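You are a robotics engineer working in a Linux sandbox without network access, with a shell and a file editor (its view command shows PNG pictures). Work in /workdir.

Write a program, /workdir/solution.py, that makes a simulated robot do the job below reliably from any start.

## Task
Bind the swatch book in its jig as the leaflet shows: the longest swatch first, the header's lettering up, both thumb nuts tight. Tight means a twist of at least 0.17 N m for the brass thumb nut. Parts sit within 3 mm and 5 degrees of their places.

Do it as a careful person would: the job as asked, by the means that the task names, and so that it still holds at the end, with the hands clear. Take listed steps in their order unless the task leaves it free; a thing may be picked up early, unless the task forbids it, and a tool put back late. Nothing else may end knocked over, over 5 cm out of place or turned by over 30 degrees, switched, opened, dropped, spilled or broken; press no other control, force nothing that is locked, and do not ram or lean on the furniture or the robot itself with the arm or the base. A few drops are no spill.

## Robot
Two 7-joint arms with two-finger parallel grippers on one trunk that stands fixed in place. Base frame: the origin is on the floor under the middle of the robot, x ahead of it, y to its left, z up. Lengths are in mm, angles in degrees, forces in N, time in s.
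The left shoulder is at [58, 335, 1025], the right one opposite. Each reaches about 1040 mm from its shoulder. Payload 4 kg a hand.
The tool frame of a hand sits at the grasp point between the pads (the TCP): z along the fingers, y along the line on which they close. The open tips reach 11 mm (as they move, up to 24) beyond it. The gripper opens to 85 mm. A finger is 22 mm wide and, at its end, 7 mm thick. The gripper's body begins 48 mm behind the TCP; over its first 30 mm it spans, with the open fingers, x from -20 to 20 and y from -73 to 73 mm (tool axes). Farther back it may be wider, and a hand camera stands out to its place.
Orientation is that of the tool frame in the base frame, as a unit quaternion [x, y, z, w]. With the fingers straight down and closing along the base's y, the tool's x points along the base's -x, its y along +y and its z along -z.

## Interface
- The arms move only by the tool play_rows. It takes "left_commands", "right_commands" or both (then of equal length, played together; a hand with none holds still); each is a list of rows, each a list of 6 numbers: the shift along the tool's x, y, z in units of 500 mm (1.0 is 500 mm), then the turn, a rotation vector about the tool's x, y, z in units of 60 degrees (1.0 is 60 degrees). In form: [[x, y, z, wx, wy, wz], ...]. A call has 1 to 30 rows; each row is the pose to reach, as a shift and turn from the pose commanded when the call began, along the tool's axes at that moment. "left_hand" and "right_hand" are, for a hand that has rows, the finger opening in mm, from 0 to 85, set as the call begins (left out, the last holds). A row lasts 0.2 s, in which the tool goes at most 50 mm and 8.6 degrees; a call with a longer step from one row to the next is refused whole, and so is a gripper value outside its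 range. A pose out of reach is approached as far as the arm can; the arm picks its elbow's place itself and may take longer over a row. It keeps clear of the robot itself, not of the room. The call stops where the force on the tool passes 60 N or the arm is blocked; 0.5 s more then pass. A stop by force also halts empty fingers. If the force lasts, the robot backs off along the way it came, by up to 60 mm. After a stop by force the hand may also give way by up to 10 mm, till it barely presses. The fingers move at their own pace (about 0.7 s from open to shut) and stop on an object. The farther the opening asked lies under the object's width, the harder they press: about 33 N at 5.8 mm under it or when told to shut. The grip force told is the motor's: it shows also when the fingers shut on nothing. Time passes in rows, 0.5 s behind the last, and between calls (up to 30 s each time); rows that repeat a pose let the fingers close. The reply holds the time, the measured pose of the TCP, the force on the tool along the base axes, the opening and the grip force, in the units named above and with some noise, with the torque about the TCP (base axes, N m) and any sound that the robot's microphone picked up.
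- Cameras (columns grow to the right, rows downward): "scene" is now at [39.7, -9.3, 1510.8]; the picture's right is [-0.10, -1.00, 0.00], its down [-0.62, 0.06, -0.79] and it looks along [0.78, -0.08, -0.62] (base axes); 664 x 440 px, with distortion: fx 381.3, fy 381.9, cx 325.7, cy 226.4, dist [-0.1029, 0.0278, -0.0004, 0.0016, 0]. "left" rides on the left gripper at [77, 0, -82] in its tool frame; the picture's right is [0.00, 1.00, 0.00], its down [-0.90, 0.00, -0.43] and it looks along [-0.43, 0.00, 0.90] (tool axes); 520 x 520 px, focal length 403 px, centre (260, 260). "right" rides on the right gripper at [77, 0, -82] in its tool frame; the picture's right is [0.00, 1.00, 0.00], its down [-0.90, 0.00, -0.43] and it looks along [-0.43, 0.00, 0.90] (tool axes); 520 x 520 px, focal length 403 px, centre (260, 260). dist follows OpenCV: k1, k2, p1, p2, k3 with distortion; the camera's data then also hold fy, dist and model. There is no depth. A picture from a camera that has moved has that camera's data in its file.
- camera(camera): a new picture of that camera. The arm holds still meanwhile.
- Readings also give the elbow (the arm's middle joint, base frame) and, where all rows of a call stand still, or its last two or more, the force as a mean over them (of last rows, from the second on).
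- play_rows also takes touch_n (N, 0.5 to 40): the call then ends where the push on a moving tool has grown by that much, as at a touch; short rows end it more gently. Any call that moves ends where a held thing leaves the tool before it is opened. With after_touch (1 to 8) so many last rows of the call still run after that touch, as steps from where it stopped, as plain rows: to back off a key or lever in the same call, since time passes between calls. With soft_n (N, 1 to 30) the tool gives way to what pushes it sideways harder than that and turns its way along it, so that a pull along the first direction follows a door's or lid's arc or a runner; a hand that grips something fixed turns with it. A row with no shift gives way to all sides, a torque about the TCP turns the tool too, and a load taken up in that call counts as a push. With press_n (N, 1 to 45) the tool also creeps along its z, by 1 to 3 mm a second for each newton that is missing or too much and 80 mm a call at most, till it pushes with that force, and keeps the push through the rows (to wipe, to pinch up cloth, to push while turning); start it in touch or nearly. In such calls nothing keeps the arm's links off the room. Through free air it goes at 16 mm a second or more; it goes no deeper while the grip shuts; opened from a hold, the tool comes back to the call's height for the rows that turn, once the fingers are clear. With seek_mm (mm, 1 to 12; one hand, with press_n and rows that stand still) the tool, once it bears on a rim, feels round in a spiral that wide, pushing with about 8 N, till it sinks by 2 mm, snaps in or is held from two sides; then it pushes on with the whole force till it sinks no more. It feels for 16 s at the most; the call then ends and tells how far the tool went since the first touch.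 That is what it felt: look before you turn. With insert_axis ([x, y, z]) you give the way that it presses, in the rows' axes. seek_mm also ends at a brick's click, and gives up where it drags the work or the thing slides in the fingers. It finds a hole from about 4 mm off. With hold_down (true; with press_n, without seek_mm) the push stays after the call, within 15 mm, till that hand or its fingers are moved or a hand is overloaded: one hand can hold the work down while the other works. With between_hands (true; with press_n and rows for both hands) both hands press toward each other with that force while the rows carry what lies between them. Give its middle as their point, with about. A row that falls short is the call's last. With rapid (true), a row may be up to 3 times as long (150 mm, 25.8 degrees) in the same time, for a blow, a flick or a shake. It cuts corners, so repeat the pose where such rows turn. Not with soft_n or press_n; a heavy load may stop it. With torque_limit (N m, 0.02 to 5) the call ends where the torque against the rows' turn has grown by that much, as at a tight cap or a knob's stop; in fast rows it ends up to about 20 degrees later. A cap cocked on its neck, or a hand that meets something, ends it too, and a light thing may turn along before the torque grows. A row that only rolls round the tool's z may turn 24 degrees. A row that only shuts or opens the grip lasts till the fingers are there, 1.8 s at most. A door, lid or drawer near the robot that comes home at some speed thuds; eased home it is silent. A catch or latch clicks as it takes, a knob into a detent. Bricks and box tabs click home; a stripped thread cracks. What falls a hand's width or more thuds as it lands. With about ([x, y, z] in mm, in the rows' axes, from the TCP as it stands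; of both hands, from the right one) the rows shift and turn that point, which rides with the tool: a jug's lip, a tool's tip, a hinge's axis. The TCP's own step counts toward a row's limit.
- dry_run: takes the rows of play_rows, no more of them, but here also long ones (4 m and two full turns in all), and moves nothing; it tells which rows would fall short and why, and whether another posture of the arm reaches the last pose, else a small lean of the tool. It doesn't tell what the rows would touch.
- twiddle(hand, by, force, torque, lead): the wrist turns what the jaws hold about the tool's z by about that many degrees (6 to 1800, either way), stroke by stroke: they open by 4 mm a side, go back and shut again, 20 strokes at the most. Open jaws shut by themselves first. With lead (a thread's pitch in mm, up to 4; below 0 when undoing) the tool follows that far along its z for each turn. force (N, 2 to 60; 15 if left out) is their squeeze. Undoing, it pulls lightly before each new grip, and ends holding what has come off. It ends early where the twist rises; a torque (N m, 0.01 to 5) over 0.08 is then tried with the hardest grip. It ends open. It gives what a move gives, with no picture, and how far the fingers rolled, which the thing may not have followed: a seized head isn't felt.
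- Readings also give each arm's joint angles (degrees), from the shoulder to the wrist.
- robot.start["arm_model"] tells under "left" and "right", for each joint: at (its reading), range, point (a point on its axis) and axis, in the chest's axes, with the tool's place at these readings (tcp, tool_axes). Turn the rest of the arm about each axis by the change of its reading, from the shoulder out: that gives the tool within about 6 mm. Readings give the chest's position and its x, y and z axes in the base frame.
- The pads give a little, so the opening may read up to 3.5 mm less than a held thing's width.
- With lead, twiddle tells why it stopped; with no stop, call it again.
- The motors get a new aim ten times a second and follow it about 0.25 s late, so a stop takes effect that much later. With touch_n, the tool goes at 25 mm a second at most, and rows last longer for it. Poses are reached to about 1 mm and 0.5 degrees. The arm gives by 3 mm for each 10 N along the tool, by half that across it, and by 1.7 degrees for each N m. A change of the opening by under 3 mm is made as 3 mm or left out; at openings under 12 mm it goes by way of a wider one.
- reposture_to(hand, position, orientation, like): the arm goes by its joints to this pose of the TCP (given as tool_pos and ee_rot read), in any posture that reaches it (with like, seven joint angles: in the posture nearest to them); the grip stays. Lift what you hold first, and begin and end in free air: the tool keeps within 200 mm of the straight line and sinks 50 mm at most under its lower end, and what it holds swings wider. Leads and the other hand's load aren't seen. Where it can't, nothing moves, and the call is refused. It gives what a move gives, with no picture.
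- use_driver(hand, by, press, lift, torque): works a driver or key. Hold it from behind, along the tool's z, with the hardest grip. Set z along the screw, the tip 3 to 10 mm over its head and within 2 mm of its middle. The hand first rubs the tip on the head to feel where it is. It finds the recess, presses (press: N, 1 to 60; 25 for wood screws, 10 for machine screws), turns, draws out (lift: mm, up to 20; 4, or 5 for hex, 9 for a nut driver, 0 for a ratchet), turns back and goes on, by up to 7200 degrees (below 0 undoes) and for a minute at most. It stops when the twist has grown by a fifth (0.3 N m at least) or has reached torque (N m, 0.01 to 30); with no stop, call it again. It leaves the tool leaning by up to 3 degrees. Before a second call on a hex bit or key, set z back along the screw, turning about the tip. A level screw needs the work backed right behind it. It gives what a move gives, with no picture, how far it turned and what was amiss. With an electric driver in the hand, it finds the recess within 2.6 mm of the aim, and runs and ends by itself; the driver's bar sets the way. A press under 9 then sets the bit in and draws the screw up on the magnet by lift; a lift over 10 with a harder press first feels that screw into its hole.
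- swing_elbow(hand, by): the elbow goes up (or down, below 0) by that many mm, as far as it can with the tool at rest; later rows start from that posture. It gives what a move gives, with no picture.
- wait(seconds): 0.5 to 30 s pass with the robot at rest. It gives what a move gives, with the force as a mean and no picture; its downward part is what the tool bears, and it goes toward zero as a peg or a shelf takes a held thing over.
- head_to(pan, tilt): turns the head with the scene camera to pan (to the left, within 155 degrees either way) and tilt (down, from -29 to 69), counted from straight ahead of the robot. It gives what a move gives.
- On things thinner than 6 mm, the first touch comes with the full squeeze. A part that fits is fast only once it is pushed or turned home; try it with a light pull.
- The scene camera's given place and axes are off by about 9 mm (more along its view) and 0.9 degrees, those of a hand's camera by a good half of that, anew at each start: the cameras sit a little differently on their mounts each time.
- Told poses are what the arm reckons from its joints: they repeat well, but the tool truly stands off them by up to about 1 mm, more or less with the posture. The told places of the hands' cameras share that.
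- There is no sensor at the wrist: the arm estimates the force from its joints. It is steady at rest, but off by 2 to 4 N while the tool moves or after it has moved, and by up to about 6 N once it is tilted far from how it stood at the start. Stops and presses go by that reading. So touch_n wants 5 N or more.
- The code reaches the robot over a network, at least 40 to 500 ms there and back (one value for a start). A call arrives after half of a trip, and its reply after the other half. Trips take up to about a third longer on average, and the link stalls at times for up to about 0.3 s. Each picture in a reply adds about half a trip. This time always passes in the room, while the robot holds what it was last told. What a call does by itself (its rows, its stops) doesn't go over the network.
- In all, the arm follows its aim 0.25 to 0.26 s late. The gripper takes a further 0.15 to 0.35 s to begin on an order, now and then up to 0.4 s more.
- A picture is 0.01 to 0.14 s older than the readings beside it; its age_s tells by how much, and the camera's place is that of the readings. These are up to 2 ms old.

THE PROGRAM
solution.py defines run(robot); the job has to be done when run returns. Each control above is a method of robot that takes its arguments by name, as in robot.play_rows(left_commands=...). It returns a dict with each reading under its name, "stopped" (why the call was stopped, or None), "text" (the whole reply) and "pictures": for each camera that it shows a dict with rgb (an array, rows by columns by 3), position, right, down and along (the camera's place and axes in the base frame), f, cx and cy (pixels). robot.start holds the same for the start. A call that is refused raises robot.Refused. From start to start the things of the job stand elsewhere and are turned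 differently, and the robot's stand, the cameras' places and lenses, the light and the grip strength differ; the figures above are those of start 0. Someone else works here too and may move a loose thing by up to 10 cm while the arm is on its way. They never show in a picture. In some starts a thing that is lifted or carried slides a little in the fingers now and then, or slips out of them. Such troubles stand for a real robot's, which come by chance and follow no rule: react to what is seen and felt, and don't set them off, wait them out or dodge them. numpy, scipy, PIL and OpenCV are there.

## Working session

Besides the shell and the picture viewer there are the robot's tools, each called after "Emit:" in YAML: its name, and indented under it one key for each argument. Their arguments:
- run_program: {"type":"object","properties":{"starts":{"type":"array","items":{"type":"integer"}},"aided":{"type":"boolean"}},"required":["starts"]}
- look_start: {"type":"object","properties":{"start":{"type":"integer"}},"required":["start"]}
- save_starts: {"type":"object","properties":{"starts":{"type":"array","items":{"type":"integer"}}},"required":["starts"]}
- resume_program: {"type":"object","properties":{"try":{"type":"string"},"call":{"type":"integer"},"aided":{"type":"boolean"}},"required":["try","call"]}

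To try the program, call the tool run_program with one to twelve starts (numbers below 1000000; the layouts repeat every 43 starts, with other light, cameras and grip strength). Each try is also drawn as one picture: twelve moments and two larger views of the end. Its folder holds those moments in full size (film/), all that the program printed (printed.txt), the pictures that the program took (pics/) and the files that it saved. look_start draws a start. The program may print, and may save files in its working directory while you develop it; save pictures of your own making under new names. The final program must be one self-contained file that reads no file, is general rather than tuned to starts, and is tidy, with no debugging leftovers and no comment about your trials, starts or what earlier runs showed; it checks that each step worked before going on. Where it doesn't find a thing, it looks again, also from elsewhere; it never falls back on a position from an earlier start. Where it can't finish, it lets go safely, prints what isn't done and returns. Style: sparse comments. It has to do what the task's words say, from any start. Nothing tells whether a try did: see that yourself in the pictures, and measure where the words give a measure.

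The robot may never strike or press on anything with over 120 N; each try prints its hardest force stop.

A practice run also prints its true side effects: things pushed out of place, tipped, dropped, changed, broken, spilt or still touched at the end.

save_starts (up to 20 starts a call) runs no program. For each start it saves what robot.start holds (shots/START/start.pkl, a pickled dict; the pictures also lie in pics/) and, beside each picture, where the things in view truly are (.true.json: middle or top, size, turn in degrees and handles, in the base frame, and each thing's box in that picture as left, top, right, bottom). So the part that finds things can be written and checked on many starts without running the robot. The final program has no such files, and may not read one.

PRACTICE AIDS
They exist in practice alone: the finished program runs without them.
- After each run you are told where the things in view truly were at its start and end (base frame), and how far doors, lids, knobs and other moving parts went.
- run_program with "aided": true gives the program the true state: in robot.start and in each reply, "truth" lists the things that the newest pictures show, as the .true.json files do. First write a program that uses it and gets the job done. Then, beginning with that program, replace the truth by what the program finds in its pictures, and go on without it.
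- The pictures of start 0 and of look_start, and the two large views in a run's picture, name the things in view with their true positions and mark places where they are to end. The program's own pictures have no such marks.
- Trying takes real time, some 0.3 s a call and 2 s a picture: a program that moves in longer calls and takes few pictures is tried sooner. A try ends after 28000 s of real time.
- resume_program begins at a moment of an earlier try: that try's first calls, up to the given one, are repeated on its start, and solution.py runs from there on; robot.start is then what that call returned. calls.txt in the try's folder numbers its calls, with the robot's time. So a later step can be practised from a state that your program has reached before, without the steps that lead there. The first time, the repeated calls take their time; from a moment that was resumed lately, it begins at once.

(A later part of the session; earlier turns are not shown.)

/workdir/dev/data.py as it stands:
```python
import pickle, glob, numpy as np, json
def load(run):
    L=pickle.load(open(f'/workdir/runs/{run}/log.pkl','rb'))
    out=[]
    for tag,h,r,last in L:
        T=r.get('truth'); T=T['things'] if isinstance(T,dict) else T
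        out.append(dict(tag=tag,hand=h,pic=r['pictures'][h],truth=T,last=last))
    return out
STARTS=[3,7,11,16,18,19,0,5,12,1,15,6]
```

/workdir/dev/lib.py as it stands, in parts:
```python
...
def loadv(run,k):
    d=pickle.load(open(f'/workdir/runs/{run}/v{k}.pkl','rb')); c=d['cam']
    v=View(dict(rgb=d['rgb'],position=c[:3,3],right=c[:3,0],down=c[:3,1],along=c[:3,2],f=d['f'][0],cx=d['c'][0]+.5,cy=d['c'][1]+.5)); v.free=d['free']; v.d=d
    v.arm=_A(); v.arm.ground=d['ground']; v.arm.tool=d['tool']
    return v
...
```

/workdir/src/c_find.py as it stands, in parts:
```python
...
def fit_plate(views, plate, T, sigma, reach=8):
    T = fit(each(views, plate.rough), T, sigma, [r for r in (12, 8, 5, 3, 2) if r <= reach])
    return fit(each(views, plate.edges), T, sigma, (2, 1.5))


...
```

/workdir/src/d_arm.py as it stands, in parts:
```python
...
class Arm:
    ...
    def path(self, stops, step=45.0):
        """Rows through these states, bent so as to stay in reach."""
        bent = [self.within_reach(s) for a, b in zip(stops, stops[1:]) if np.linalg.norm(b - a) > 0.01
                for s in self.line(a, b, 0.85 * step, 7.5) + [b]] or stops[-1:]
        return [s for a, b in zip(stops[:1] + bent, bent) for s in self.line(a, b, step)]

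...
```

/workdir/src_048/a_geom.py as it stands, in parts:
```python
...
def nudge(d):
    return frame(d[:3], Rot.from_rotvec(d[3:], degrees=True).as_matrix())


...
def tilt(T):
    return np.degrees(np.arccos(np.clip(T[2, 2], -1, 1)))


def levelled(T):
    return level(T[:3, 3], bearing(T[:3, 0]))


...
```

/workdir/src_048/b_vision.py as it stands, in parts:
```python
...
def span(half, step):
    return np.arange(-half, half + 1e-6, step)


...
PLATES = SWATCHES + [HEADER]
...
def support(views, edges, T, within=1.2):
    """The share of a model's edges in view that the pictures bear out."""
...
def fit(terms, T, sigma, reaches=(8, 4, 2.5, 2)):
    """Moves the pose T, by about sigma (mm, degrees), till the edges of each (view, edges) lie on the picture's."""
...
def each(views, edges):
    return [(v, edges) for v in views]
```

```bash
cd /workdir && cat src/e_job.py src/f_plates.py
```

```text
# ---------------------------------------------------------------- the job

PLATE_OPENING, SQUEEZE, END_INSET = 68, 7.0, 20


class Job:
    def __init__(self, robot):
        self.robot = robot
        self.left, self.right = self.arms = [Arm(robot, 'left'), Arm(robot, 'right')]
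        self.calibrated = set()
        self.board = self.book = self.origin = None
        self.views = []
        self.loose, self.last_seen, self.risers, self.nuts = {}, {}, None, []
        self.stack, self.capped, self.wrenches, self.lifted = [], [], {}, set()
        self.stale, self.misses = True, 0

    # ------------------------------------------------------------ looking

    def use(self, arm):
        """Parks the other arm."""
        other = self.left if arm is self.right else self.right
        if gap(other.state, other.park[:3, 3]) > 20:
            other.travel(other.park)
        return arm

    def park(self):
        for arm in self.arms:
            arm.travel(arm.park)

    def look(self, target, far, arm=None, **how):
        for arm in [arm] if arm else sorted(self.arms, key=lambda a: gap(a.shoulder, target)):
            T = arm.viewpoint(target, far, **how)
            if T is not None:
                self.use(arm).travel(T, 85)
                if arm not in self.calibrated and arm.calibrate():
                    self.calibrated.add(arm)
                return [arm.picture()] if arm in self.calibrated else []
        return []

    def sight_board(self):
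        self.park()
        shifts = grid(span(300, 12), span(480, 12), [0])
        for head in (None, (0, 45), (25, 45), (-25, 45)):
            if head:
                self.robot.head_to(pan=head[0], tilt=head[1])
            v = View(self.robot.camera(camera='scene')['pictures']['scene'])
            T, score = max((find_patch([v], BOARD, level([700, 0, z], 90), shifts, span(20, 10), 16)
                            for z in range(650, 900, 50)), key=lambda found: found[1])
            if score > 0.6:
                return T
        raise Trouble('the jig is not to be seen')

    def sweep(self, board, places):
        """Pictures from above of these places on the jig, one arm after the other."""
        targets = sorted(apply(board, [[*p, 0] for p in places]), key=lambda t: -round(t[1] / 80))
        return [v for t in targets for v in self.look(t, 310, heading=0)]

    def survey(self, wide=False):
        board = self.sight_board() if self.board is None else self.board
        if self.board is None:
            for arm in self.arms:
                arm.floor = board[2, 3] + 150
        places = [(along, across) for along in (285, 95, -95, -285) for across in (0, 150)]
        if wide:
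            places += [(along, across) for along in (380, 190, 0, -190, -380) for across in (-110, 75, 280)]
            places += [(along, across) for along in (470, -470) for across in (-20, 150)]
        self.views = views = self.sweep(board, places)
        if self.board is None:
            board = find_board(views, board)
            self.book = None if board is None else find_back(views, board)
            if self.book is None:
                raise Trouble('the jig with the back in it was not made out')
            for arm in self.arms:
                arm.floor = board[2, 3] + 100
            self.inspect_book(deep=3)
            self.origin = self.book
            self.board = board = raised(board, self.book[2, 3] - BACK.thick - board[2, 3])
        P = apply(board, grid(span(330, 10), span(140, 10), [0]))
        for arm in self.arms:
            seen = [v.colour(P)[v.sees(P)] for v in views if v.arm is arm]
            if seen:
                arm.ground = np.median(np.vstack(seen), 0)
        self.loose = find_plates(views, board, [p for p in PLATES if p not in self.stack])
        self.last_seen.update(self.loose)
        if self.risers is None:
            self.risers = [bar for p, T in self.loose.items() for bar in p.risers(T)]
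        self.nuts = []
        for v in views:
            for place in self.brass_in(v):
                if all(gap(place, T[:3, 3]) > 18 for T in self.nuts):
                    self.nuts.append(frame(place))
        self.stale = False
        note('survey', vec(board), vec(self.book), {p.length: vec(T) for p, T in self.loose.items()}, [T[:3, 3] for T in self.nuts])  #D

    def find_posts(self, views, within=4, deep=0):
        """Updates the book's pose, which has a little play in the jig."""
        def edges(eye):
            return post_edges(eye, self.height)

        T = snap(views, edges, self.book, grid(span(within, within / 8), span(within, within / 8), span(deep, 1)))
        T = fit(each(views, edges), T, [2, 2, deep + 0.01, 0.01, 0.01, 1], (5, 3, 2, 1.5))
        quality = min(support(views, lambda eye: post_edges(eye, self.height, [c]), T) for c in HOLES)
        note('posts', vec(inv(self.book) @ T), T[2, 3], quality, v=views[-1], draw=[(T, edges)])  #D
        if quality > 0.45:
            self.book = T
        return quality > 0.45

    def inspect_book(self, deep=0):
        targets = apply(self.book, [[0, -30, 30], [0, 40, 30]])
        views = self.look(targets[0], 170)
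        if views:
            views += self.look(targets[1], 170, views[0].arm)
        if not (views and any(self.find_posts(views, within, deep) for within in (4, 16))):
            raise Trouble('the posts were not made out')

    def brass_in(self, v):
        """Places of loose nuts in this view."""
        hulls = [hull for i in self.capped for z in (9, 16) for hull in nut_hulls(self.on_post(i, z))]
        hulls += [p.hull(T) for p, T in self.loose.items()]
        places = []
        for p in find_brass(v.without(hulls), v.arm.ground, self.board[2, 3] + 8):
            ray = (v.on_plane(v.project(p), self.board[2, 3] + z) for z in range(60, -4, -1))
            places.append(next((q for q in ray if q[2] < self.ground_under(q) + 10.5), p))
        return [p for p in places if np.all(abs(apply(inv(self.board), p)[:2]) < [520, 400])]

    def ground_under(self, p):
        tops = [T[2, 3] + half[2] for T, half in [BOARD.box(self.board)] + self.layers() if covers(p, T, half)]
        return max(tops, default=self.board[2, 3] - BOARD.thick)

    def find(self, present):
        """Looks over the bench, and again more widely, till present() holds."""
        if self.stale or not present():
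            self.survey()
        if not present():
            self.survey(wide=True)
        if not present():
            raise Trouble('it is not to be seen')

    # ------------------------------------------------------------ room for the hand

    @property
    def height(self):
        return sum(p.thick for p in self.stack)

    def on_post(self, i, over_stack):
        return self.book @ frame(HOLES[i] + (self.height + over_stack) * UP)

    def layers(self):
        tops = np.cumsum([0] + [p.thick for p in self.stack])
        return [p.box(raised(self.book, z)) for p, z in zip([BACK] + self.stack, tops)]

    def obstacles(self, skip=None):
        boxes = self.layers() + self.risers
        boxes += [(BACK.box(self.book)[0] @ frame([x, y, 0]), np.array([*half, 4])) for x, y, half in STOPS]
        boxes += [(self.book @ frame(c + POST_HEIGHT / 2 * UP), np.array([3, 3, POST_HEIGHT / 2]), 3) for c in HOLES]
        boxes += [(self.on_post(i, 10), np.array([12.5, 12.5, 10]), 12.5) for i in self.capped]
        boxes += [p.box(T) for p, T in self.last_seen.items() if p is not skip and p not in self.stack]
        boxes += [(T @ frame(-UP), np.array([14, 14, 9]), 14) for T in self.nuts if T is not skip]
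        return boxes

    def room(self, tool, opening, size, boxes):
        """How near the hand comes to things as it shuts; below 0 if it meets the bench or the jig."""
        P = apply(tool, np.vstack([hand_points(opening), hand_points(size)]))
        P = P[P[:, 2] < self.board[2, 3] + 85]
        if not len(P):
            return 50.0
        sunk = raised(self.board, -0.8)
        if P[:, 2].min() < sunk[2, 3] - BOARD.thick or distance(P, *BOARD.box(sunk, 10)) < 0:
            return -1.0
        return min(distance(P, *box) for box in boxes)

    def free_spots(self, half):
        """Places on the bench before the jig that the pictures show to be bare so far round."""
        for wide in (False, True):
            if wide:
                self.survey(wide=True)
            spots = []
            for across, along in itertools.product((205, 235, 265), span(240, 40)):
                T = self.board @ frame([along, across + half[1], -BOARD.thick])
                P = apply(T, grid(span(half[0] + 20, 4), span(half[1] + 20, 4), [0]))
                bare, seen = np.ones(len(P), bool), np.zeros(len(P), bool)
                for v in self.views:
                    d, shown = v.colour(P) - v.arm.ground, v.sees(P)
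                    bare &= ~shown | (d[:, 0] - d[:, 2] < -0.3)
                    seen |= shown
                if seen.mean() > 0.95 and bare.mean() > 0.998:
                    spots.append(T)
            if spots:
                return spots
        raise Trouble('there is no bare place to set it down')

    def first_feasible(self, plans, poses):
        for plan in sorted(plans, key=lambda plan: plan[0])[:40:3]:
            if self.use(plan[1]).could_visit(poses(plan)):
                return plan[1:]
        return None

    # ------------------------------------------------------------ taking and leaving

    def take(self, arm, tool, opening, size):
        arm.move(raised(tool, 16), 20.0, opening=opening)
        arm.move(tool, 3.0, touch_n=9)
        if arm.tool[2, 3] - tool[2, 3] > 3:
            raise Trouble('the fingers met something')
        arm.set_fingers(size - SQUEEZE)
        if not size - 3.5 < arm.read('width') < size + 3:
            raise Trouble('the fingers did not get it')
        arm.held, arm.taken_at = size, tool
        arm.move(raised(arm.aim, 12), 4.0)
        arm.move(raised(arm.aim, max(arm.floor - 15 - arm.state[2], 10)), 20.0)

    def let_go(self, arm, opening, lift=60):
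        arm.held = None
        arm.set_fingers(opening)
        arm.move(raised(arm.aim, 12), 6.0)
        arm.play(arm.path([arm.state, arm.state + [0, 0, lift - 12, 0, 0, 0]], 28.0))

    def set_down(self, arm, tool, opening):
        arm.travel(raised(tool, 30))
        arm.move(tool, 3.0, touch_n=7)
        self.let_go(arm, opening)

    def recover(self):
        """Puts back whatever is in the fingers and lifts the hands clear."""
        self.stale = True
        for arm in self.arms:
            arm.rest()
            arm.resync()
            if arm.holds():
                arm.move(raised(arm.aim, max(arm.floor - arm.state[2], 1)), 6.0)
                arm.travel(raised(arm.taken_at, 120))
                arm.move(raised(arm.taken_at, 1), 4.0, touch_n=7)
            if arm.held or arm.state[2] < arm.floor - 5:
                self.let_go(arm, min(85, arm.read('width') + 12), max(arm.floor - arm.state[2], 20))

    # ------------------------------------------------------------ swatches and header

    def plate_plans(self, plate, goals, ways=(0,), limit=125):
        """Grips that reach the plate and a goal, as (cost, arm, grip in the plate's frame, the plate's pose, goal)."""
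        boxes = self.obstacles(plate)
        T = self.loose[plate]
        poses = [T, T @ level((0, 0, 0), 180)] if plate is HEADER else [T]
        places = range(25, min(plate.length - 14, limit), 10)
        plans = []
        for T, way, s, pitch in itertools.product(poses, ways, places, range(0, 61, 5)):
            for under in (5, 3, 1, -0.8):
                grip = pinch(np.array([plate.head - s, 0, 0]), way, pitch, plate.width, plate.thick + under)
                options = [(arm, G) for arm in self.arms if arm.reaches(T @ grip)
                           for G in goals if arm.reaches(G @ grip)]
                room = self.room(T @ grip, PLATE_OPENING, plate.width, boxes) if options else 0
                if room > 1.5 and (under < 0 or self.room(raised(T @ grip, -2), PLATE_OPENING, plate.width, boxes) > 0):
                    cost = ((s - 33 - plate.length / 4) / 40) ** 2 + ((pitch - 30) / 20) ** 2 + 10 / room - under / 4
                    for arm, G in options:
                        effort = arm.strain(T @ grip) + arm.strain(G @ grip) + tilt(G) / 4 - 4 * G[:3, 0] @ T[:3, 0]
                        plans.append((cost + effort, arm, grip, T, G))
                    break
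        return plans

    def choose(self, plans):
        return self.first_feasible(plans, lambda plan: [pose @ plan[2] for pose in plan[3:]])

    def seat(self, plate):
        return raised(self.book, self.height + plate.thick)

    def approaches(self, plate):
        """The plate on the posts; their play allows a slight roll, which lets an arm reach farther."""
        rolls = np.degrees(0.42 / plate.thick) * np.array([0, -0.5, 0.5, -1, 1])
        return [raised(self.book, self.height) @ nudge([0, 0, 0, roll, 0, 0]) @ level(plate.thick * UP, turn)
                for roll in rolls for turn in ((0, 180) if plate is HEADER else (0,))]

    def take_plate(self, plate, arm, grip, T):
        self.misses += 1
        self.use(arm).travel(raised(T @ grip, 70), 85)
        v = arm.picture()
        now = locate_plate(v, plate, T)
        note('hover', plate.name, vec(inv(T) @ now), support([v], plate.edges, now), v=v, draw=[(now, plate.edges)])  #D
        if support([v], plate.rough, now) < 0.55 or gap(now[:3, 3], T[:3, 3]) > 8:
            raise Trouble('it is no longer where it was')
        if plate is HEADER and support([v], plate.marks, now) < 0.4:
            raise Trouble('its lettering is not up')
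        self.take(arm, now @ grip, PLATE_OPENING, plate.width)
        del self.loose[plate]
        self.misses = 0

    def plate_in_hand(self, arm, plate, hold):
        """The plate's pose in the tool frame, given the last known one, and the view that shows it."""
        def quality(T):
            return support([v], plate.edges, T)

        arm.rest()
        v = arm.picture()
        known = arm.tool @ hold
        tries = [fit_plate([v], plate, known, [3, 1, 2, 0.5, 2, 2], reach) for reach in (2, 12)]
        if max(map(quality, tries)) < 0.86:
            pivot = frame(apply(arm.tool, [0, 0, 14]), known[:3, :3])
            for swing in span(24, 3):
                start = pivot @ nudge([0, 0, 0, 0, swing, 0]) @ inv(pivot) @ known
                start = snap([v], plate.edges, start, grid(span(12, 1), [0], span(8, 2)) @ start[:3, :3].T)
                tries.append(fit_plate([v], plate, start, [3, 1, 3, 1, 4, 2], 3))
        T = max(tries, key=lambda T: quality(T) - tilt(inv(known) @ T) / 200)
        note('hand', plate.name, vec(inv(known) @ T), quality(T), support([v], plate.marks, T), v=v, draw=[(T, plate.edges)])  #D
        if quality(T) < 0.5:
            raise Trouble('it is not made out in the fingers')
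        return inv(arm.tool) @ T, v

    def thread_on(self, plate, arm, hold, goal):
        """Brings the holes over the posts and lowers the plate till the finger tips are just above the stack."""
        def tool_for(z, shift=(0, 0, 0)):
            return frame(shift) @ raised(self.book, z + plate.thick) @ turned @ inv(hold)

        turned = inv(self.seat(plate)) @ goal
        for attempt in range(5):
            side = self.book[:3, 1] * np.sign(self.book[:3, 1] @ (arm.shoulder - self.book[:3, 3]))
            ahead = (self.book @ turned)[:3, 0]
            lead = apply(inv(hold), [0, 0, 20])[0] - HOLES[1, 0]
            shift = side * (44 + 4 * attempt) - ahead * max(lead + 35, 10)
            if attempt == 0:
                arm.travel(tool_for(POST_HEIGHT + 16, shift))
            else:
                arm.move(tool_for(POST_HEIGHT + 16, shift), 20.0, 4.0)
            hold, v = self.plate_in_hand(arm, plate, hold)
            if not self.find_posts([v.without([plate.hull(arm.tool @ hold)], 4)], within=4 + 2 * attempt):
                continue
            arm.move(tool_for(POST_HEIGHT + 12), 15.0, 4.0)
            hold, _ = self.plate_in_hand(arm, plate, hold)
            arm.place_exactly(tool_for(POST_HEIGHT + 3))
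            note('over', vec(inv(tool_for(POST_HEIGHT + 3)) @ arm.tool), arm.read('contact_force'))  #D
            arm.move(tool_for(POST_HEIGHT - 8), 1.5, free=False, touch_n=7)
            hold, _ = self.plate_in_hand(arm, plate, hold)
            holes = apply(inv(self.book) @ arm.tool @ hold, HOLES - plate.thick * UP)
            note('entered', holes, arm.read('contact_force'))  #D
            if holes[:, 2].max() < POST_HEIGHT - 3.5:
                tips = apply(inv(self.book) @ arm.tool, hand_points(plate.width))[:, 2].min()
                end = raised(arm.aim, self.height + 1.5 - min(tips, holes[:, 2].min()))
                arm.move(end, 4.0, free=False, touch_n=10)
                note('lowered', vec(inv(end) @ arm.tool), arm.read('contact_force'))  #D
                return
            arm.move(raised(arm.aim, POST_HEIGHT + 16 - holes[:, 2].min()), 5.0)
        raise Trouble('the holes did not go over the posts')

    def is_seated(self, plate, views):
        G = self.seat(plate)
        T = max((fit_plate(views, plate, G @ frame(s), [1, 1, 1.5, 0.3, 0.5, 0.5], 2)
                 for s in grid(span(2, 1), span(2, 1), [0])), key=lambda T: support(views, plate.edges, T))
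        off = inv(G) @ T
        note('seated', plate.name, vec(off), support(views, plate.edges, T), support(views, plate.marks, T), v=views[0], draw=[(T, plate.edges)])  #D
        return (support(views, plate.edges, T) > 0.6 and gap(off[:3, 3], (0, 0)) < 5 and abs(off[2, 3]) < 3.5
                and tilt(T) < 2)

    def press_home(self, plate):
        """Pushes a plate that hangs on the posts down, with a finger on each side of them."""
        tools = [self.seat(plate) @ pinch(0 * UP, way, pitch, 30, -1) for way in (0, 180) for pitch in range(20, 51, 5)]
        plans = [(k, arm, tool) for k, tool in enumerate(tools) for arm in self.arms if arm.reaches(tool)]
        plan = self.first_feasible(plans, lambda plan: plan[2:])
        if plan:
            arm, tool = plan
            arm.travel(raised(tool, 60), 30)
            arm.move(tool, 4.0, touch_n=10)
            arm.move(raised(tool, 60), 10.0)

    def shift_plate(self, plate):
        """Sets the plate down on the bench where a hand can take it well; False if no grip gets it."""
        start = self.loose[plate]
        if not self.plate_plans(plate, [start], (0, 180), plate.length):
            return False
        spots = [raised(T, plate.thick) @ frame([plate.length / 2 - plate.head, 0, 0])
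                 for T in self.free_spots((plate.length / 2, plate.width / 2 + 15))]
        goals = [G for G in spots if gap(G[:3, 3], start[:3, 3]) > 30]
        goals.sort(key=lambda G: abs(G[1, 3] - self.book[1, 3] + 60) + 2 * (self.book[0, 3] - G[0, 3]))
        for G in goals[:12]:
            plan = self.choose(self.plate_plans(plate, [G], (0, 180), plate.length))
            if plan:
                arm, grip, T, G = plan
                self.take_plate(plate, arm, grip, T)
                self.set_down(arm, raised(G, 2) @ grip, PLATE_OPENING)
                self.loose[plate] = G
                return True
        return False

    def clutter(self, plate, lead, trail, pull, boxes):
        """How much a plate meets things or leaves the jig as it is pulled by one end, the other trailing."""
        body = grid(np.arange(END_INSET, END_INSET - plate.length, -6), span(42, 6), [0])
        length, shares = gap(lead, trail), []
        for p in np.linspace(lead, lead + pull, 7)[1:]:
            trail = p - unit(p - trail) * length
            P = apply(level(p, bearing(p - trail)), body)
            blocked = np.any([covers(P, *box[:2]) for box in boxes], 0) | ~covers(P, *BOARD.box(self.board))
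            shares.append(blocked.mean())
        return np.mean(shares) + shares[-1]

    def drag_plate(self, plate):
        """Draws a plate that no grip gets toward a clear part of the jig, with the shut fingers on one end."""
        ends = apply(self.loose[plate], [[plate.head - END_INSET, 0, 0], [plate.tail + END_INSET, 0, 0]])
        boxes, plans = self.obstacles(plate), []
        for (lead, trail), way, far in itertools.product((ends, ends[::-1]), range(0, 360, 15), (60, 90, 120)):
            pull = far * toward(way)
            if pull @ unit(lead - trail) < 0.2 * far:
                continue
            clutter = self.clutter(plate, lead, trail, pull, boxes)
            for arm in self.arms:
                for pitch in (20, 30, 10, 40, 0, 50):
                    tools = [pinch(p, arm.azimuth(lead), pitch, 0, 0) for p in np.linspace(lead, lead + pull, 8)]
                    if all(arm.reaches(T) and self.room(raised(T, 3), 0, 0, boxes) > 2 for T in tools):
                        plans.append((clutter + (arm.strain(tools[0]) + pitch / 50) / 20, arm, tools[0], tools[-1]))
                        break
        plan = self.first_feasible(plans, lambda plan: plan[2:])
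        if not plan:
            raise Trouble('it is out of reach')
        arm, start, end = plan
        note('drag', plate.name, arm.side, arm.state_of(start), (end - start)[:3, 3], min(p[0] for p in plans))  #D
        self.stale, self.misses = True, 0
        arm.travel(raised(start, 30), 0)
        if arm.move(raised(start, -12), 2.0, touch_n=6):
            raise Trouble('the fingers did not meet it')
        note('touched', arm.tool[2, 3] - start[2, 3], arm.read('contact_force'))  #D
        arm.move(frame((end - start)[:3, 3]) @ arm.aim, 4.2, press_n=9, insert_axis=list(-arm.aim[2, :3]))
        note('dragged', arm.tool[:3, 3] - end[:3, 3], arm.read('contact_force'), arm.last['text'].split('\n')[-2:])  #D
        arm.resync()
        arm.move(raised(arm.aim, 60), 10.0)

    def lay(self, plate):
        if self.stale:
            self.survey()
        if plate not in self.lifted or not self.lies_on_posts(plate):
            self.carry_to_book(plate)
        self.loose.pop(plate, None)
        self.stack.append(plate)

    def lies_on_posts(self, plate):
        """For a plate that has left the fingers: whether it is in its place, if need be after a push."""
        if plate in self.loose and gap(self.loose[plate][:3, 3], self.book[:3, 3]) > 4:
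            return False
        self.inspect_book()
        for push in (False, True):
            if push:
                self.press_home(plate)
            views = self.look(apply(self.book, [(plate.head + plate.tail) / 2, 0, self.height]), 240)
            if views and self.is_seated(plate, views) and contrast(views, self.seat(plate), plate.sides[2]) > 0.05:
                return True
        return False

    def carry_to_book(self, plate):
        for _ in range(4):
            self.find(lambda: plate in self.loose)
            plan = self.misses < 2 and self.choose(self.plate_plans(plate, self.approaches(plate)))
            if plan:
                break
            if self.misses >= 2 or not self.shift_plate(plate):
                self.drag_plate(plate)
        else:
            raise Trouble('it is out of reach')
        arm, grip, T, G = plan
        note('plan', plate.name, arm.side, vec(grip)[:3], angles(grip[:3, :3], 0), tilt(G), arm.bend(T @ grip))  #D
        self.take_plate(plate, arm, grip, T)
        self.lifted.add(plate)
        self.thread_on(plate, arm, inv(grip), G)
        self.let_go(arm, PLATE_OPENING, 70)
        arm.rest()
        if not self.is_seated(plate, [arm.picture()]):
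            raise Trouble('it does not lie flat on the stack')
```

```bash
cd /workdir && cat src/g_nuts.py src/h_run.py; cat dev/hook.py; cat dev/rep.sh; cat dev/lib.py; ls runs | tail -30
```

```text
    # ------------------------------------------------------------ thumb nuts

    def inspect_nut(self, known):
        """Looks at a nut from two sides and gives its pose, or None if there is none."""
        place = known[:3, 3]
        self.nuts = [n for n in self.nuts if n is not known]
        views = self.look(place, 185)
        if not views:
            return None
        arm = views[0].arm
        place = min([p for p in self.brass_in(views[0]) if gap(p, place) < 20] or [place], key=lambda p: gap(p, place))
        views += self.look(place, 185, arm, heading=arm.azimuth(place) - 50 * arm.sign, pitch=0)
        T, score = find_nut(views, [arm.ground] * len(views), place)
        note('nut', T is not None and (T[:3, 3], tilt(T)), score, v=views[-1], draw=[(T, nut_edges)])  #D
        if score < 0.35 or any(gap(T[:3, 3], self.post_top(i)) < 10 for i in self.capped):
            return None
        self.nuts.append(frame(T[:3, 3]) if tilt(T) < 9 else T)
        return self.nuts[-1]

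    def next_nut(self, near):
        """The pose of a loose nut; looks over the bench, and again more widely, if none is known."""
        for round_ in range(3):
            if round_ or self.stale:
                self.survey(wide=round_ == 2)
            for known in sorted(self.nuts, key=lambda n: gap(n[:3, 3], near)):
                T = self.inspect_nut(known)
                if T is not None:
                    return T
        raise Trouble('no nut is to be seen')

    def nut_grips(self, T):
        """Grips across the disc, as (cost, arm, tool pose, opening)."""
        boxes = self.obstacles(T)
        way = bearing(T[:3, 2])
        headings = range(-180, 180, 10) if tilt(T) < 9 or tilt(T) > 171 else (way, way + 180)
        grips = []
        for opening, depths, backs in ((NUT_OPENING, (8.5, 7, 5.5, 4, 2.5), [0]), (31, (7, 4, 1.5, -1), (0, 3, 6))):
            for heading, pitch in itertools.product(headings, range(-25, 61, 5)):
                arms = [arm for arm in self.arms if arm.reaches(pinch(T[:3, 3], heading, pitch, NUT_SIZE, 4))]
                for depth, back in itertools.product(depths, backs) if arms else ():
                    tool = pinch(T[:3, 3], heading, pitch, NUT_SIZE, depth, back)
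                    room = self.room(raised(tool, -1.5), opening, NUT_SIZE, boxes) if depth - back / 2 >= -1 else 0
                    if room > 0.5:
                        cost = 6 / room + 2 * (opening < NUT_OPENING) + max(7 - depth, 0) + back / 2
                        cost += (max(-pitch, 0) / 10) ** 2
                        for arm in arms:
                            effort = (wrap(heading - arm.azimuth(T[:3, 3])) / 100) ** 2 + arm.strain(tool)
                            grips.append((cost + effort, arm, tool, opening))
                        break
            if sum(cost < 3 for cost, *_ in grips) > 60:
                break
        return grips

    def nut_goal(self, arm, hold, place, leans):
        """The tool's pose that holds the nut at this place, as upright as leans allow, and what tilt is left."""
        axis = hold[:3, 2]
        wanted = np.degrees(np.arctan2(axis[0], -axis[2]))
        pitch = np.clip(wanted, *leans)
        for turn in (0, -20, 20, -40, 40, -60, 60, -90, 90, -120, 120):
            R = attitude(arm.azimuth(place) + turn, pitch)
            tool = frame(place - R @ hold[:3, 3], R)
            if arm.reaches(tool) and arm.bend(tool) > LEAST_BEND:
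                return tool, abs(wanted - pitch)
        return None, 180

    def take_nut(self, T, arm, tool, opening):
        """Takes the nut after a last look, and gives its pose in the tool frame."""
        self.use(arm).travel(raised(tool, 60), 60)
        v = arm.picture()
        now = snap([v], nut_edges, T, grid(span(5, 0.7), span(5, 0.7), [0]))
        now = fit([(v, nut_edges)], now, [2, 2, 0.7, 0.01, 0.01, 0.01], (5, 3, 2))
        note('nut hover', now[:3, 3] - T[:3, 3], nut_score([v], [arm.ground], now), v=v, draw=[(now, nut_edges)])  #D
        if nut_score([v], [arm.ground], now) < 0.25:
            raise Trouble('it is no longer where it was')
        self.take(arm, now @ inv(T) @ tool, opening, NUT_SIZE)
        self.nuts = [n for n in self.nuts if n is not T]
        return inv(tool) @ T

    def nut_in_hand(self, arm, hold, swings=(0, -10, 10, -20, 20, -30, 30)):
        """The nut's pose in the tool frame; it can only slide along the pads and swing between them."""
        arm.rest()
        v = arm.picture()
        axis = unit(hold[:3, 2] * [1, 0, 1])
        hold = frame(hold[:3, 3] * [1, 0, 1], np.array([np.cross([0, 1, 0], axis), [0, 1, 0], axis]).T)
        tries = []
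        for swing in swings:
            T = arm.tool @ hold @ nudge([0, 0, 0, 0, swing, 0])
            T = snap([v], nut_edges, T, grid(span(7, 0.7), [0], span(6, 1.5)) @ T[:3, :3].T)
            T = fit([(v, nut_edges)], T, [2, 0.2, 2, 0.2, 4 if len(swings) > 1 else 0.01, 0.01], (6, 4, 3, 2, 1.5))
            tries.append((support([v], nut_edges, T) - abs(swing) / 300, T))
            if tries[0][0] > 0.82:
                break
        quality, T = max(tries, key=lambda t: t[0])
        note('nut hand', vec(inv(arm.tool @ hold) @ T), quality, v=v, draw=[(T, nut_edges)])  #D
        if quality < 0.4:
            raise Trouble('the nut is not made out in the fingers')
        if wrong_face([v], T):
            raise Trouble('the nut is upside down')
        return inv(arm.tool) @ T, v

    def post_top(self, i):
        return apply(self.book, HOLES[i] + POST_HEIGHT * UP)

    def stand_up(self, T, grips):
        """Turns the nut toward upright and sets it down on a bare place of the bench."""
        spots = [apply(S, 13 * UP) for S in self.free_spots((25, 25))]
        for spot in sorted(spots, key=lambda p: gap(p, T[:3, 3]) + abs(p[1]))[:12:3]:
            plans = []
            for cost, arm, tool, opening in grips:
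                goal, left = self.nut_goal(arm, inv(tool) @ T, spot, (-25, 60))
                if left < 22 or tilt(T) > 135 and abs(left - 90) < 15:
                    plans.append((cost + min(left, abs(left - 90)) / 5, arm, opening, tool, goal))
            plan = self.first_feasible(plans, lambda plan: plan[3:])
            if plan:
                arm, opening, tool, goal = plan
                note('stand up', arm.side, arm.state_of(tool), arm.state_of(goal), opening)  #D
                hold = self.take_nut(T, arm, tool, opening)
                low = min(np.vstack([apply(goal, hand_points(NUT_SIZE))] + nut_hulls(goal @ hold))[:, 2])
                self.set_down(arm, raised(goal, self.ground_under(spot) + 1.0 - low), NUT_OPENING)
                self.nuts.append(frame(spot))
                return
        raise Trouble('the nut cannot be taken where it lies')

    def fetch_nut(self, i):
        """Takes a nut so that the camera looks down its bore; gives the arm and the nut's pose in the tool frame."""
        for _ in range(5):
            T = self.next_nut(self.post_top(i))
            for k in range(2):
                if gap(T[:3, 3], self.post_top(k)) < 4 and T[2, 3] < self.post_top(k)[2] + 6:
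                    self.capped.append(k)
                    raise Trouble('a nut has fallen onto a post')
            grips, plans = self.nut_grips(T), []
            for cost, arm, tool, opening in grips:
                goal, left = self.nut_goal(arm, inv(tool) @ T, self.post_top(i) + 4 * UP, (20, 50))
                if left < 1 and cost < 9:
                    plans.append((cost + ((angles(goal[:3, :3], 0)[1] - 35) / 8) ** 2, arm, opening, tool, goal))
            plan = self.first_feasible(plans, lambda plan: plan[3:])
            if plan:
                arm, opening, tool, goal = plan
                note('nut plan', arm.side, arm.state_of(tool), arm.state_of(goal), opening)  #D
                return arm, self.take_nut(T, arm, tool, opening)
            self.stand_up(T, grips)
        raise Trouble('no nut could be taken')

    def feel_onto_post(self, arm, tool):
        """From this pose, with the nut's bore about on the post's tip: True once the nut has slid on."""
        def lower(T):
            arm.move(T, 1.0, free=False)
            arm.rest()
            return arm.tool[2, 3]

        # Set down off centre first, where it cannot enter, the nut tells at what height it bears on the tip.
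        aside = frame(2.7 * tool[:3, 1]) @ tool
        arm.place_exactly(raised(aside, 3.5))
        bearing_z = lower(raised(aside, -3))
        while bearing_z - arm.state[2] < 1.5:
            if arm.state[2] < tool[2, 3] - 8:
                return False
            bearing_z = lower(raised(arm.aim, -2))
        tool = raised(tool, bearing_z - tool[2, 3])
        arm.move(frame(2.7 * tool[:3, 1]) @ raised(tool, 2.5), 2.0)
        arm.place_exactly(raised(tool, 2))
        note('nut over', arm.tool[:3, 3] - tool[:3, 3], arm.state[3:])  #D
        for radius in (0, 0.9, 1.4, 1.9, 2.4):
            if radius:
                ring = [frame(radius * toward(a)) @ raised(tool, -2.5) for a in range(0, 361, 30)]
                arm.play([arm.state_of(T) for T in ring], free=False)
            sunk = bearing_z - lower(raised(tool, -2.5))
            note('feel', radius, sunk)  #D
            if sunk > 1.3:
                break
        sunk = bearing_z - lower(raised(tool, -5))
        note('nut down', sunk, arm.read('contact_force'))  #D
        return sunk > 2

    def start_nut(self, i):
        """Sets a nut on this post."""
        def tool_for(z, shift=(0, 0, 0)):
            tool, left = self.nut_goal(arm, hold, self.post_top(i) + (z + 9) * UP, (5, 58))
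            if left > 3:
                raise Trouble('the nut has turned in the fingers')
            return frame(shift) @ tool

        arm, hold = self.fetch_nut(i)
        for attempt in range(5):
            views = []
            for side in (-40, 40):
                back = -toward(angles(tool_for(0)[:3, :3], 0)[0] + side / (1 + attempt % 2)) * 38
                if attempt or views:
                    arm.move(tool_for(12, back), 15.0, 4.0)
                else:
                    arm.travel(tool_for(12, back))
                hold, v = self.nut_in_hand(arm, hold)
                views.append(v.without(nut_hulls(arm.tool @ hold), 4))
            tip = find_tip(views, self.post_top(i), 5 + 2 * attempt)
            if tip is None:
                continue
            note('post', tip - self.post_top(i), tip)  #D
            self.book = frame(tip - self.post_top(i)) @ self.book
            arm.move(tool_for(7), 15.0, 4.0)
            slid = inv(hold) @ self.nut_in_hand(arm, hold, [0])[0]
            if gap(slid[:3, 3], (0, 0)) > 0.6:
                continue
            if self.feel_onto_post(arm, tool_for(0)):
                self.let_go(arm, NUT_OPENING, 30)
                self.capped.append(i)
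                return
            arm.move(tool_for(12), 4.0)
        raise Trouble('the nut did not go onto the post')

    def wrench_for(self, i):
        """The arm and lean for the longest strokes round this post."""
        seat = self.on_post(i, 9)[:3, 3]
        choices = [Wrench(arm, seat, pitch, half)
                   for arm, pitch, half in itertools.product(self.arms, (15, 20, 25, 30, 35), (30, 40, 50, 60, 70))]
        choices = [wrench for wrench in choices if wrench.in_reach()]
        if not choices:
            raise Trouble('the post is out of reach')
        return min(choices, key=lambda w: w.pitch + 3 * max(w.pitch - 25, 0) - w.half + gap(w.arm.shoulder, seat) / 20)

    def nut_on_post(self, i):
        """The middle of the nut on this post, as seen from above."""
        arm = self.wrenches[i].arm
        arm.rest()
        v = arm.picture()
        for within in (4, 14):
            shifts = grid(span(within, within / 9), span(within, within / 9), span(6, 1.5))
            T = snap([v], nut_edges, frame(self.wrenches[i].centre), shifts)
            T = fit([(v, nut_edges)], T, [2, 2, 3, 0.01, 0.01, 0.01], (5, 3, 2, 1.5))
            note('nut on post', apply(inv(self.book), T[:3, 3]) - HOLES[i], support([v], nut_edges, T), nut_score([v], [arm.ground], T), v=v, draw=[(T, nut_edges)])  #D
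            if support([v], nut_edges, T) > 0.6 and nut_score([v], [arm.ground], T) > 0.25:
                return T[:3, 3]
        if not self.wrenches[i].twists:
            self.capped.remove(i)
        raise Trouble('the nut is not seen on its post')

    def settle_book(self, i):
        """The strokes drag the book about in its jig; this slides it back, and checks that book and nut lie low."""
        wrench, home = self.wrenches[i], apply(self.origin, HOLES[i])
        seen, too_high = self.nut_on_post(i), wrench.seat[2] + 3.5
        if 1 < gap(seen, home) < 4 or seen[2] > too_high:
            note('slide', (home - seen)[:2])  #D
            wrench.slide(seen, home)
            seen = self.nut_on_post(i)
        if seen[2] > too_high:
            raise Trouble('the nut stands too high')

    def tighten(self, i):
        """Runs the nut down and turns on till the pads slip on it; after a trouble, in shorter strokes."""
        if i not in self.capped:
            self.wrenches.pop(i, None)
            self.start_nut(i)
        if i in self.wrenches:
            self.wrenches[i].half = max(self.wrenches[i].half - 20, 30)
        else:
            self.wrenches[i] = self.wrench_for(i)
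        wrench = self.wrenches[i]
        note('strokes', wrench.arm.side, wrench.pitch, wrench.half)  #D
        self.use(wrench.arm).travel(wrench.pose(0, 30), 60)
        wrench.seat[:2] = self.nut_on_post(i)[:2]
        wrench.descend()
        wrench.turn_home()
        wrench.tighten()
        wrench.turn_home()
        wrench.rise()
        self.settle_book(i)

    # ------------------------------------------------------------ all steps

    def manage(self, step, tries=9):
        """Gives None once the step is done, else the last trouble."""
        for _ in range(tries):
            try:
                return step()
            except (Trouble, self.robot.Refused) as error:
                trouble = error
                note('TROUBLE', error)  #D
            self.calm()
        return trouble

    def calm(self):
        for _ in range(3):
            try:
                return self.recover()
            except (Trouble, self.robot.Refused):
                continue


def run(robot):
    job = Job(robot)
    steps = [(f'lay the {plate.name}', functools.partial(job.lay, plate)) for plate in PLATES]
    steps += [(f'tighten nut {i + 1}', functools.partial(job.tighten, i)) for i in range(len(HOLES))]
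    for k, (_, step) in enumerate(steps):
        trouble = job.manage(step)
        if trouble:
            print('Not done:', ', '.join(name for name, _ in steps[k:]), f'({trouble}).')
            break
    else:
        twists = [np.mean(wrench.twists) for wrench in job.wrenches.values()]
        print('The swatch book is bound; the nuts hold against about {:.2f} and {:.2f} N m.'.format(*twists))
        if min(twists) < TIGHT:
            print(f'The fingers slip too soon to confirm {TIGHT} N m by feel.')
    job.manage(job.park, 2)


# ---- development only
import pickle, time, traceback
np.set_printoptions(precision=2, suppress=True, linewidth=250)
_N = dict(k=0, robot=None, f=None, views=[])
def vec(M): return np.r_[M[:3,3],Rot.from_matrix(M[:3,:3]).as_rotvec(degrees=True)]
class Spy:
    def __init__(s, r): s.r = r; s.start = r.start; s.Refused = r.Refused; s.n = 0; s.t = 0; s.truth = None; s.log = []
    def __getattr__(s, name):
        def call(**k):
            s.n += 1
            rep = getattr(s.r, name)(**k); s.t = rep.get('time', s.t)
            if name == 'camera': s.truth = rep.get('truth')
            for l in rep['text'].split('\n'):
                if name not in ('dry_run',) and not l.startswith(('time:', 'left_', 'right_', 'chest ', 'head pan', 'stopped in', 'left joints', 'right joints', 'taken')) and l not in s.log:
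                    s.log.append(l); note('SOUND', name, l[:200])
            for key in rep:
                if key not in s.start and 'joints allow' not in key and key not in s.log: s.log.append(key); note('SOUND key', key, str(rep[key])[:100])
            return rep
        return call
def note(tag, *a, v=None, draw=None):
    R = _N['robot']
    if R is None: return
    txt = ' '.join(f'{x:.2f}' if isinstance(x, float) else str(x).replace('\n', '').replace('array', '') for x in a)
    if v is not None:
        _N['k'] += 1; txt += f" [v{_N['k']}]"
        items = [(T, e(v.eye(T))) for T, e in draw if T is not None]
        pickle.dump(dict(tag=tag, rgb=v.rgb.astype(np.uint8), cam=v.cam, free=v.free, f=v.f, c=v.c, items=items, truth=R.truth, tool=v.arm.tool, ground=v.arm.ground, width=v.arm.read('width')), open(f"v{_N['k']}.pkl", 'wb'))
    _N['f'].write(f'{R.n} t{R.t:.0f} {tag}: {txt}\n'); _N['f'].flush()
_run = run
def run(robot):
    _N['robot'] = Spy(robot); _N['f'] = open('out.txt', 'w')
    try: _run(_N['robot'])
    except Exception:
        _N['f'].write(traceback.format_exc()); _N['f'].flush(); print(traceback.format_exc()[-400:])
#!/bin/bash
cd /workdir
for d in runs/$1_start*; do r=${d#runs/}; python dev/t20.py $r; grep "TROUBLE\|SOUND\|Error\|untangle\|stand up" $d/out.txt | sed 's/np.float64//g; s/  */ /g' | cut -c1-110; done
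import glob,sys
exec(compile(''.join(open(_f).read() for _f in sorted(glob.glob('/workdir/src/*.py'))),'src','exec'))
def note(*a,**k):
    if "-v" in sys.argv: print("  ",*a)
from data import load,STARTS
from PIL import Image
def draw(v,items,k=2,box=None):
    im=cv2.resize((255*(v.rgb/255)**.7).astype(np.uint8),None,fx=k,fy=k,interpolation=cv2.INTER_CUBIC)
    for T,edges,col in items:
        E=edges(apply(inv(T),v.cam[:3,3])) if callable(edges) else edges
        for u in v.project(apply(T,E[:,:3])):
            cv2.circle(im,tuple(int(round(a)) for a in ((u+.5)*k-.5)*16),12,col,-1,cv2.LINE_AA,4)
    if box is not None:
        c,h=box; c=np.clip(np.round(c).astype(int),h,520-h); im=im[(c[1]-h)*k:(c[1]+h)*k,(c[0]-h)*k:(c[0]+h)*k]
    return im
def sheet(ims,cols,out='/tmp/m.png'):
    h=max(i.shape[0] for i in ims); w=max(i.shape[1] for i in ims)
    W=np.zeros((h*((len(ims)+cols-1)//cols),w*cols,3),np.uint8)
    for j,i in enumerate(ims): W[h*(j//cols):h*(j//cols)+i.shape[0],w*(j%cols):w*(j%cols)+i.shape[1]]=i
    Image.fromarray(W).save(out)
def toolpose(d):
    h=d['hand']; return frame(d['last'][h+'_tool_pos'],Rot.from_quat(d['last'][h+'_ee_rot']).as_matrix())
def ext(w): return 11 + np.sqrt(57.5**2 - (37-(85-w)/2)**2) - 44
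def tr(d,name): return [t for t in d['truth'] if t['name'].startswith(name)]
np.set_printoptions(precision=2,suppress=True,linewidth=200)
import pickle,functools
@functools.cache
def seat(s,h):
    S=pickle.load(open(f'/workdir/shots/{s}/start.pkl','rb'))
    return inv(frame(S[h+'_tool_pos'],Rot.from_quat(S[h+'_ee_rot']).as_matrix()))@View(S['pictures'][h]).cam
def vec(M): return np.r_[M[:3,3],Rot.from_matrix(M[:3,:3]).as_rotvec(degrees=True)]
def shot(d,s,eyes):
    v=View(d['pic']); h=d['hand']; tool=toolpose(d); v.cam=tool@eyes[s,h]
    return v.without([apply(tool,H) for H in finger_hulls(d['last'][h+'_width'])])

class _A: pass
def loadv(run,k):
    d=pickle.load(open(f'/workdir/runs/{run}/v{k}.pkl','rb')); c=d['cam']
    v=View(dict(rgb=d['rgb'],position=c[:3,3],right=c[:3,0],down=c[:3,1],along=c[:3,2],f=d['f'][0],cx=d['c'][0]+.5,cy=d['c'][1]+.5)); v.free=d['free']; v.d=d
    v.arm=_A(); v.arm.ground=d['ground']; v.arm.tool=d['tool']
    return v
def loads(run,k):
    d=pickle.load(open(f'/workdir/runs/{run}/s{k}.pkl','rb')); vs=[]
    for e in d['views']:
        c=e['cam']; v=View(dict(rgb=e['rgb'],position=c[:3,3],right=c[:3,0],down=c[:3,1],along=c[:3,2],f=e['f'][0],cx=e['c'][0]+.5,cy=e['c'][1]+.5)); v.free=e['free']; v.d=e
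        v.arm=_A(); v.arm.ground=e['ground']; vs.append(v)
    d['views']=vs; d['truth']={t['name'].split()[0]:t for v in vs for t in v.d['truth'] if t['name'].endswith(('linen swatch','header'))}
    return d
COL=dict(zip(('blue','cream','red','yellow','walnut'),PLATES))
049_start470
049_start504
049_start513
049_start547
049_start556
049_start590
049_start599
049_start633
049_start642
050_start470
051_start470
052_start461
052_start470
052_start504
052_start513
052_start547
052_start642
053_start470
054_start860
054_start861
054_start862
054_start863
054_start864
054_start865
054_start866
054_start867
054_start868
054_start869
054_start870
054_start871
```

```bash
cd /workdir && cat dev/t24.py; cat dev/sub.py; cat dev/t20.py; nproc
```

```text
from lib import *
import re,os
rng=np.random.default_rng(0)
def old(v,plate,T): return refit_plate([v], plate, snap([v], plate.rough, T, grid(span(6, 1), span(6, 1), [0])))
def new(v,plate,T):
    shifts=grid(span(6, 1), span(6, 1), span(4,2))
    guess=snap([v], plate.edges, T, shifts)
    tries=[refit_plate([v], plate, guess), fit([(v, plate.edges)], guess, [2,2,3,0.02,0.02,2], (3,2,1.5))]
    return max(tries,key=lambda T: support([v],plate.edges,T))
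for f in sorted(glob.glob('/workdir/runs/0[2-3]*/out.txt')):
    run=f.split('/')[-2]
    for l in open(f):
        m=re.search(r' hover: header \[(.*?)\].*\[v(\d+)\]',l)
        if not m or not os.path.exists(f'/workdir/runs/{run}/v{m.group(2)}.pkl'): continue
        v=loadv(run,m.group(2)); now=v.d['items'][0][0]; d=np.array(m.group(1).split(),float)
        T=now@inv(nudge(d)); t=[t for t in v.d['truth'] if 'header' in t['name']][0]
        out=[]
        for fn in (old,new):
            for T0 in (T, T@nudge(np.r_[rng.normal(0,1.5,3),0,0,rng.normal(0,1)])):
                N=fn(v,HEADER,T0); out.append(f"{support([v],HEADER.edges,N):.2f} {(N[:3,3]-t['centre']-[0,0,4.5]).round(1)}")
        print(run,m.group(2),(T[:3,3]-t['centre']-[0,0,4.5]).round(1),' | '.join(out))
def sub(path, a, b):
    path='/workdir/src/'+path
    s=open(path).read(); assert s.count(a)==1, (path,s.count(a),a); open(path,'w').write(s.replace(a,b))
def between(path, a, b, new):
    """replace from the start of a up to (not including) b"""
    path='/workdir/src/'+path
    s=open(path).read(); i=s.index(a); j=s.index(b,i) if b else len(s); open(path,'w').write(s[:i]+new+s[j:])
import pickle,sys,re
for run in sys.argv[1:]:
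    out=[];y0=None
    for l in open(f'/workdir/runs/{run}/out.txt'):
        if 'strokes: l' in l or 'strokes: r' in l: y0=None; out.append('|')
        if 'twist:' in l: out.append('F'+l.split()[-1]+' T'+l.split()[-2])
        if 'nut on post' in l:
            d=pickle.load(open(f"/workdir/runs/{run}/{re.findall(r'v[0-9]+',l)[-1]}.pkl",'rb')); p=d['items'][0][0][:3,3]
            t=min((t for t in d['truth'] if 'nut' in t['name']),key=lambda t:abs(t['centre'][0]-p[0])+abs(t['centre'][1]-p[1]))
            if y0 is None: y0=t['yaw']
            out.append(f"({t['centre'][2]:.0f} {(y0-t['yaw']+180)%360-180:.0f})")
    print(run,' '.join(out))
2
```

```bash
cd /workdir/dev && cat > t33.py <<'EOF'
from lib import *
import re,os,time
# level plates in hover views: how much better can a tilted fit look?
def cands(views, plate, T):
    def quality(T): return support(views, plate.edges, T)
    free = fit_plate(views, plate, T, [3, 3, 3, 3, 3, 2])
    flat = fit_plate(views, plate, levelled(free), [2, 2, 3, 0.02, 0.02, 1], 5)
    holes = fit(each(views, hole_edges), flat, [3, 3, 10, 0.1, 0.1, 2], (4, 3, 2))
    best = max([free] + [fit_plate(views, plate, holes @ nudge([0, 0, 0, roll, 0, 0]), [3, 3, 8, 8, 4, 2], 5) for roll in span(30, 15)], key=quality)
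    return quality(flat), quality(free), tilt(free), quality(best), tilt(best)
P={p.name:p for p in PLATES}
R=[]
for f in sorted(glob.glob('/workdir/runs/04[5-9]*/out.txt')+glob.glob('/workdir/runs/052*/out.txt')):
    run=f.split('/')[-2]
    for l in open(f):
        m=re.search(r' hover: (header|\d+ mm swatch) \[(.*?)\].*\[v(\d+)\]',l)
        if not m or 'nut hover' in l or not os.path.exists(f'/workdir/runs/{run}/v{m.group(3)}.pkl'): continue
        v=loadv(run,m.group(3)); now=v.d['items'][0][0]
        r=cands([v],P[m.group(1)],now); R.append(r)
        if r[3]-r[0]>0.03: print(run,m.group(3),m.group(1),np.round(r,2))
R=np.array(R); print(len(R), np.percentile(R[:,0],[0,5,25,50]))
EOF
time python t33.py
```

```text
052_start461 27 header [0.94 0.98 3.24 0.98 3.24]
29 [0.94 0.94 1.   1.  ]
real	0m4.588s
user	0m3.731s
sys	0m0.300s
```

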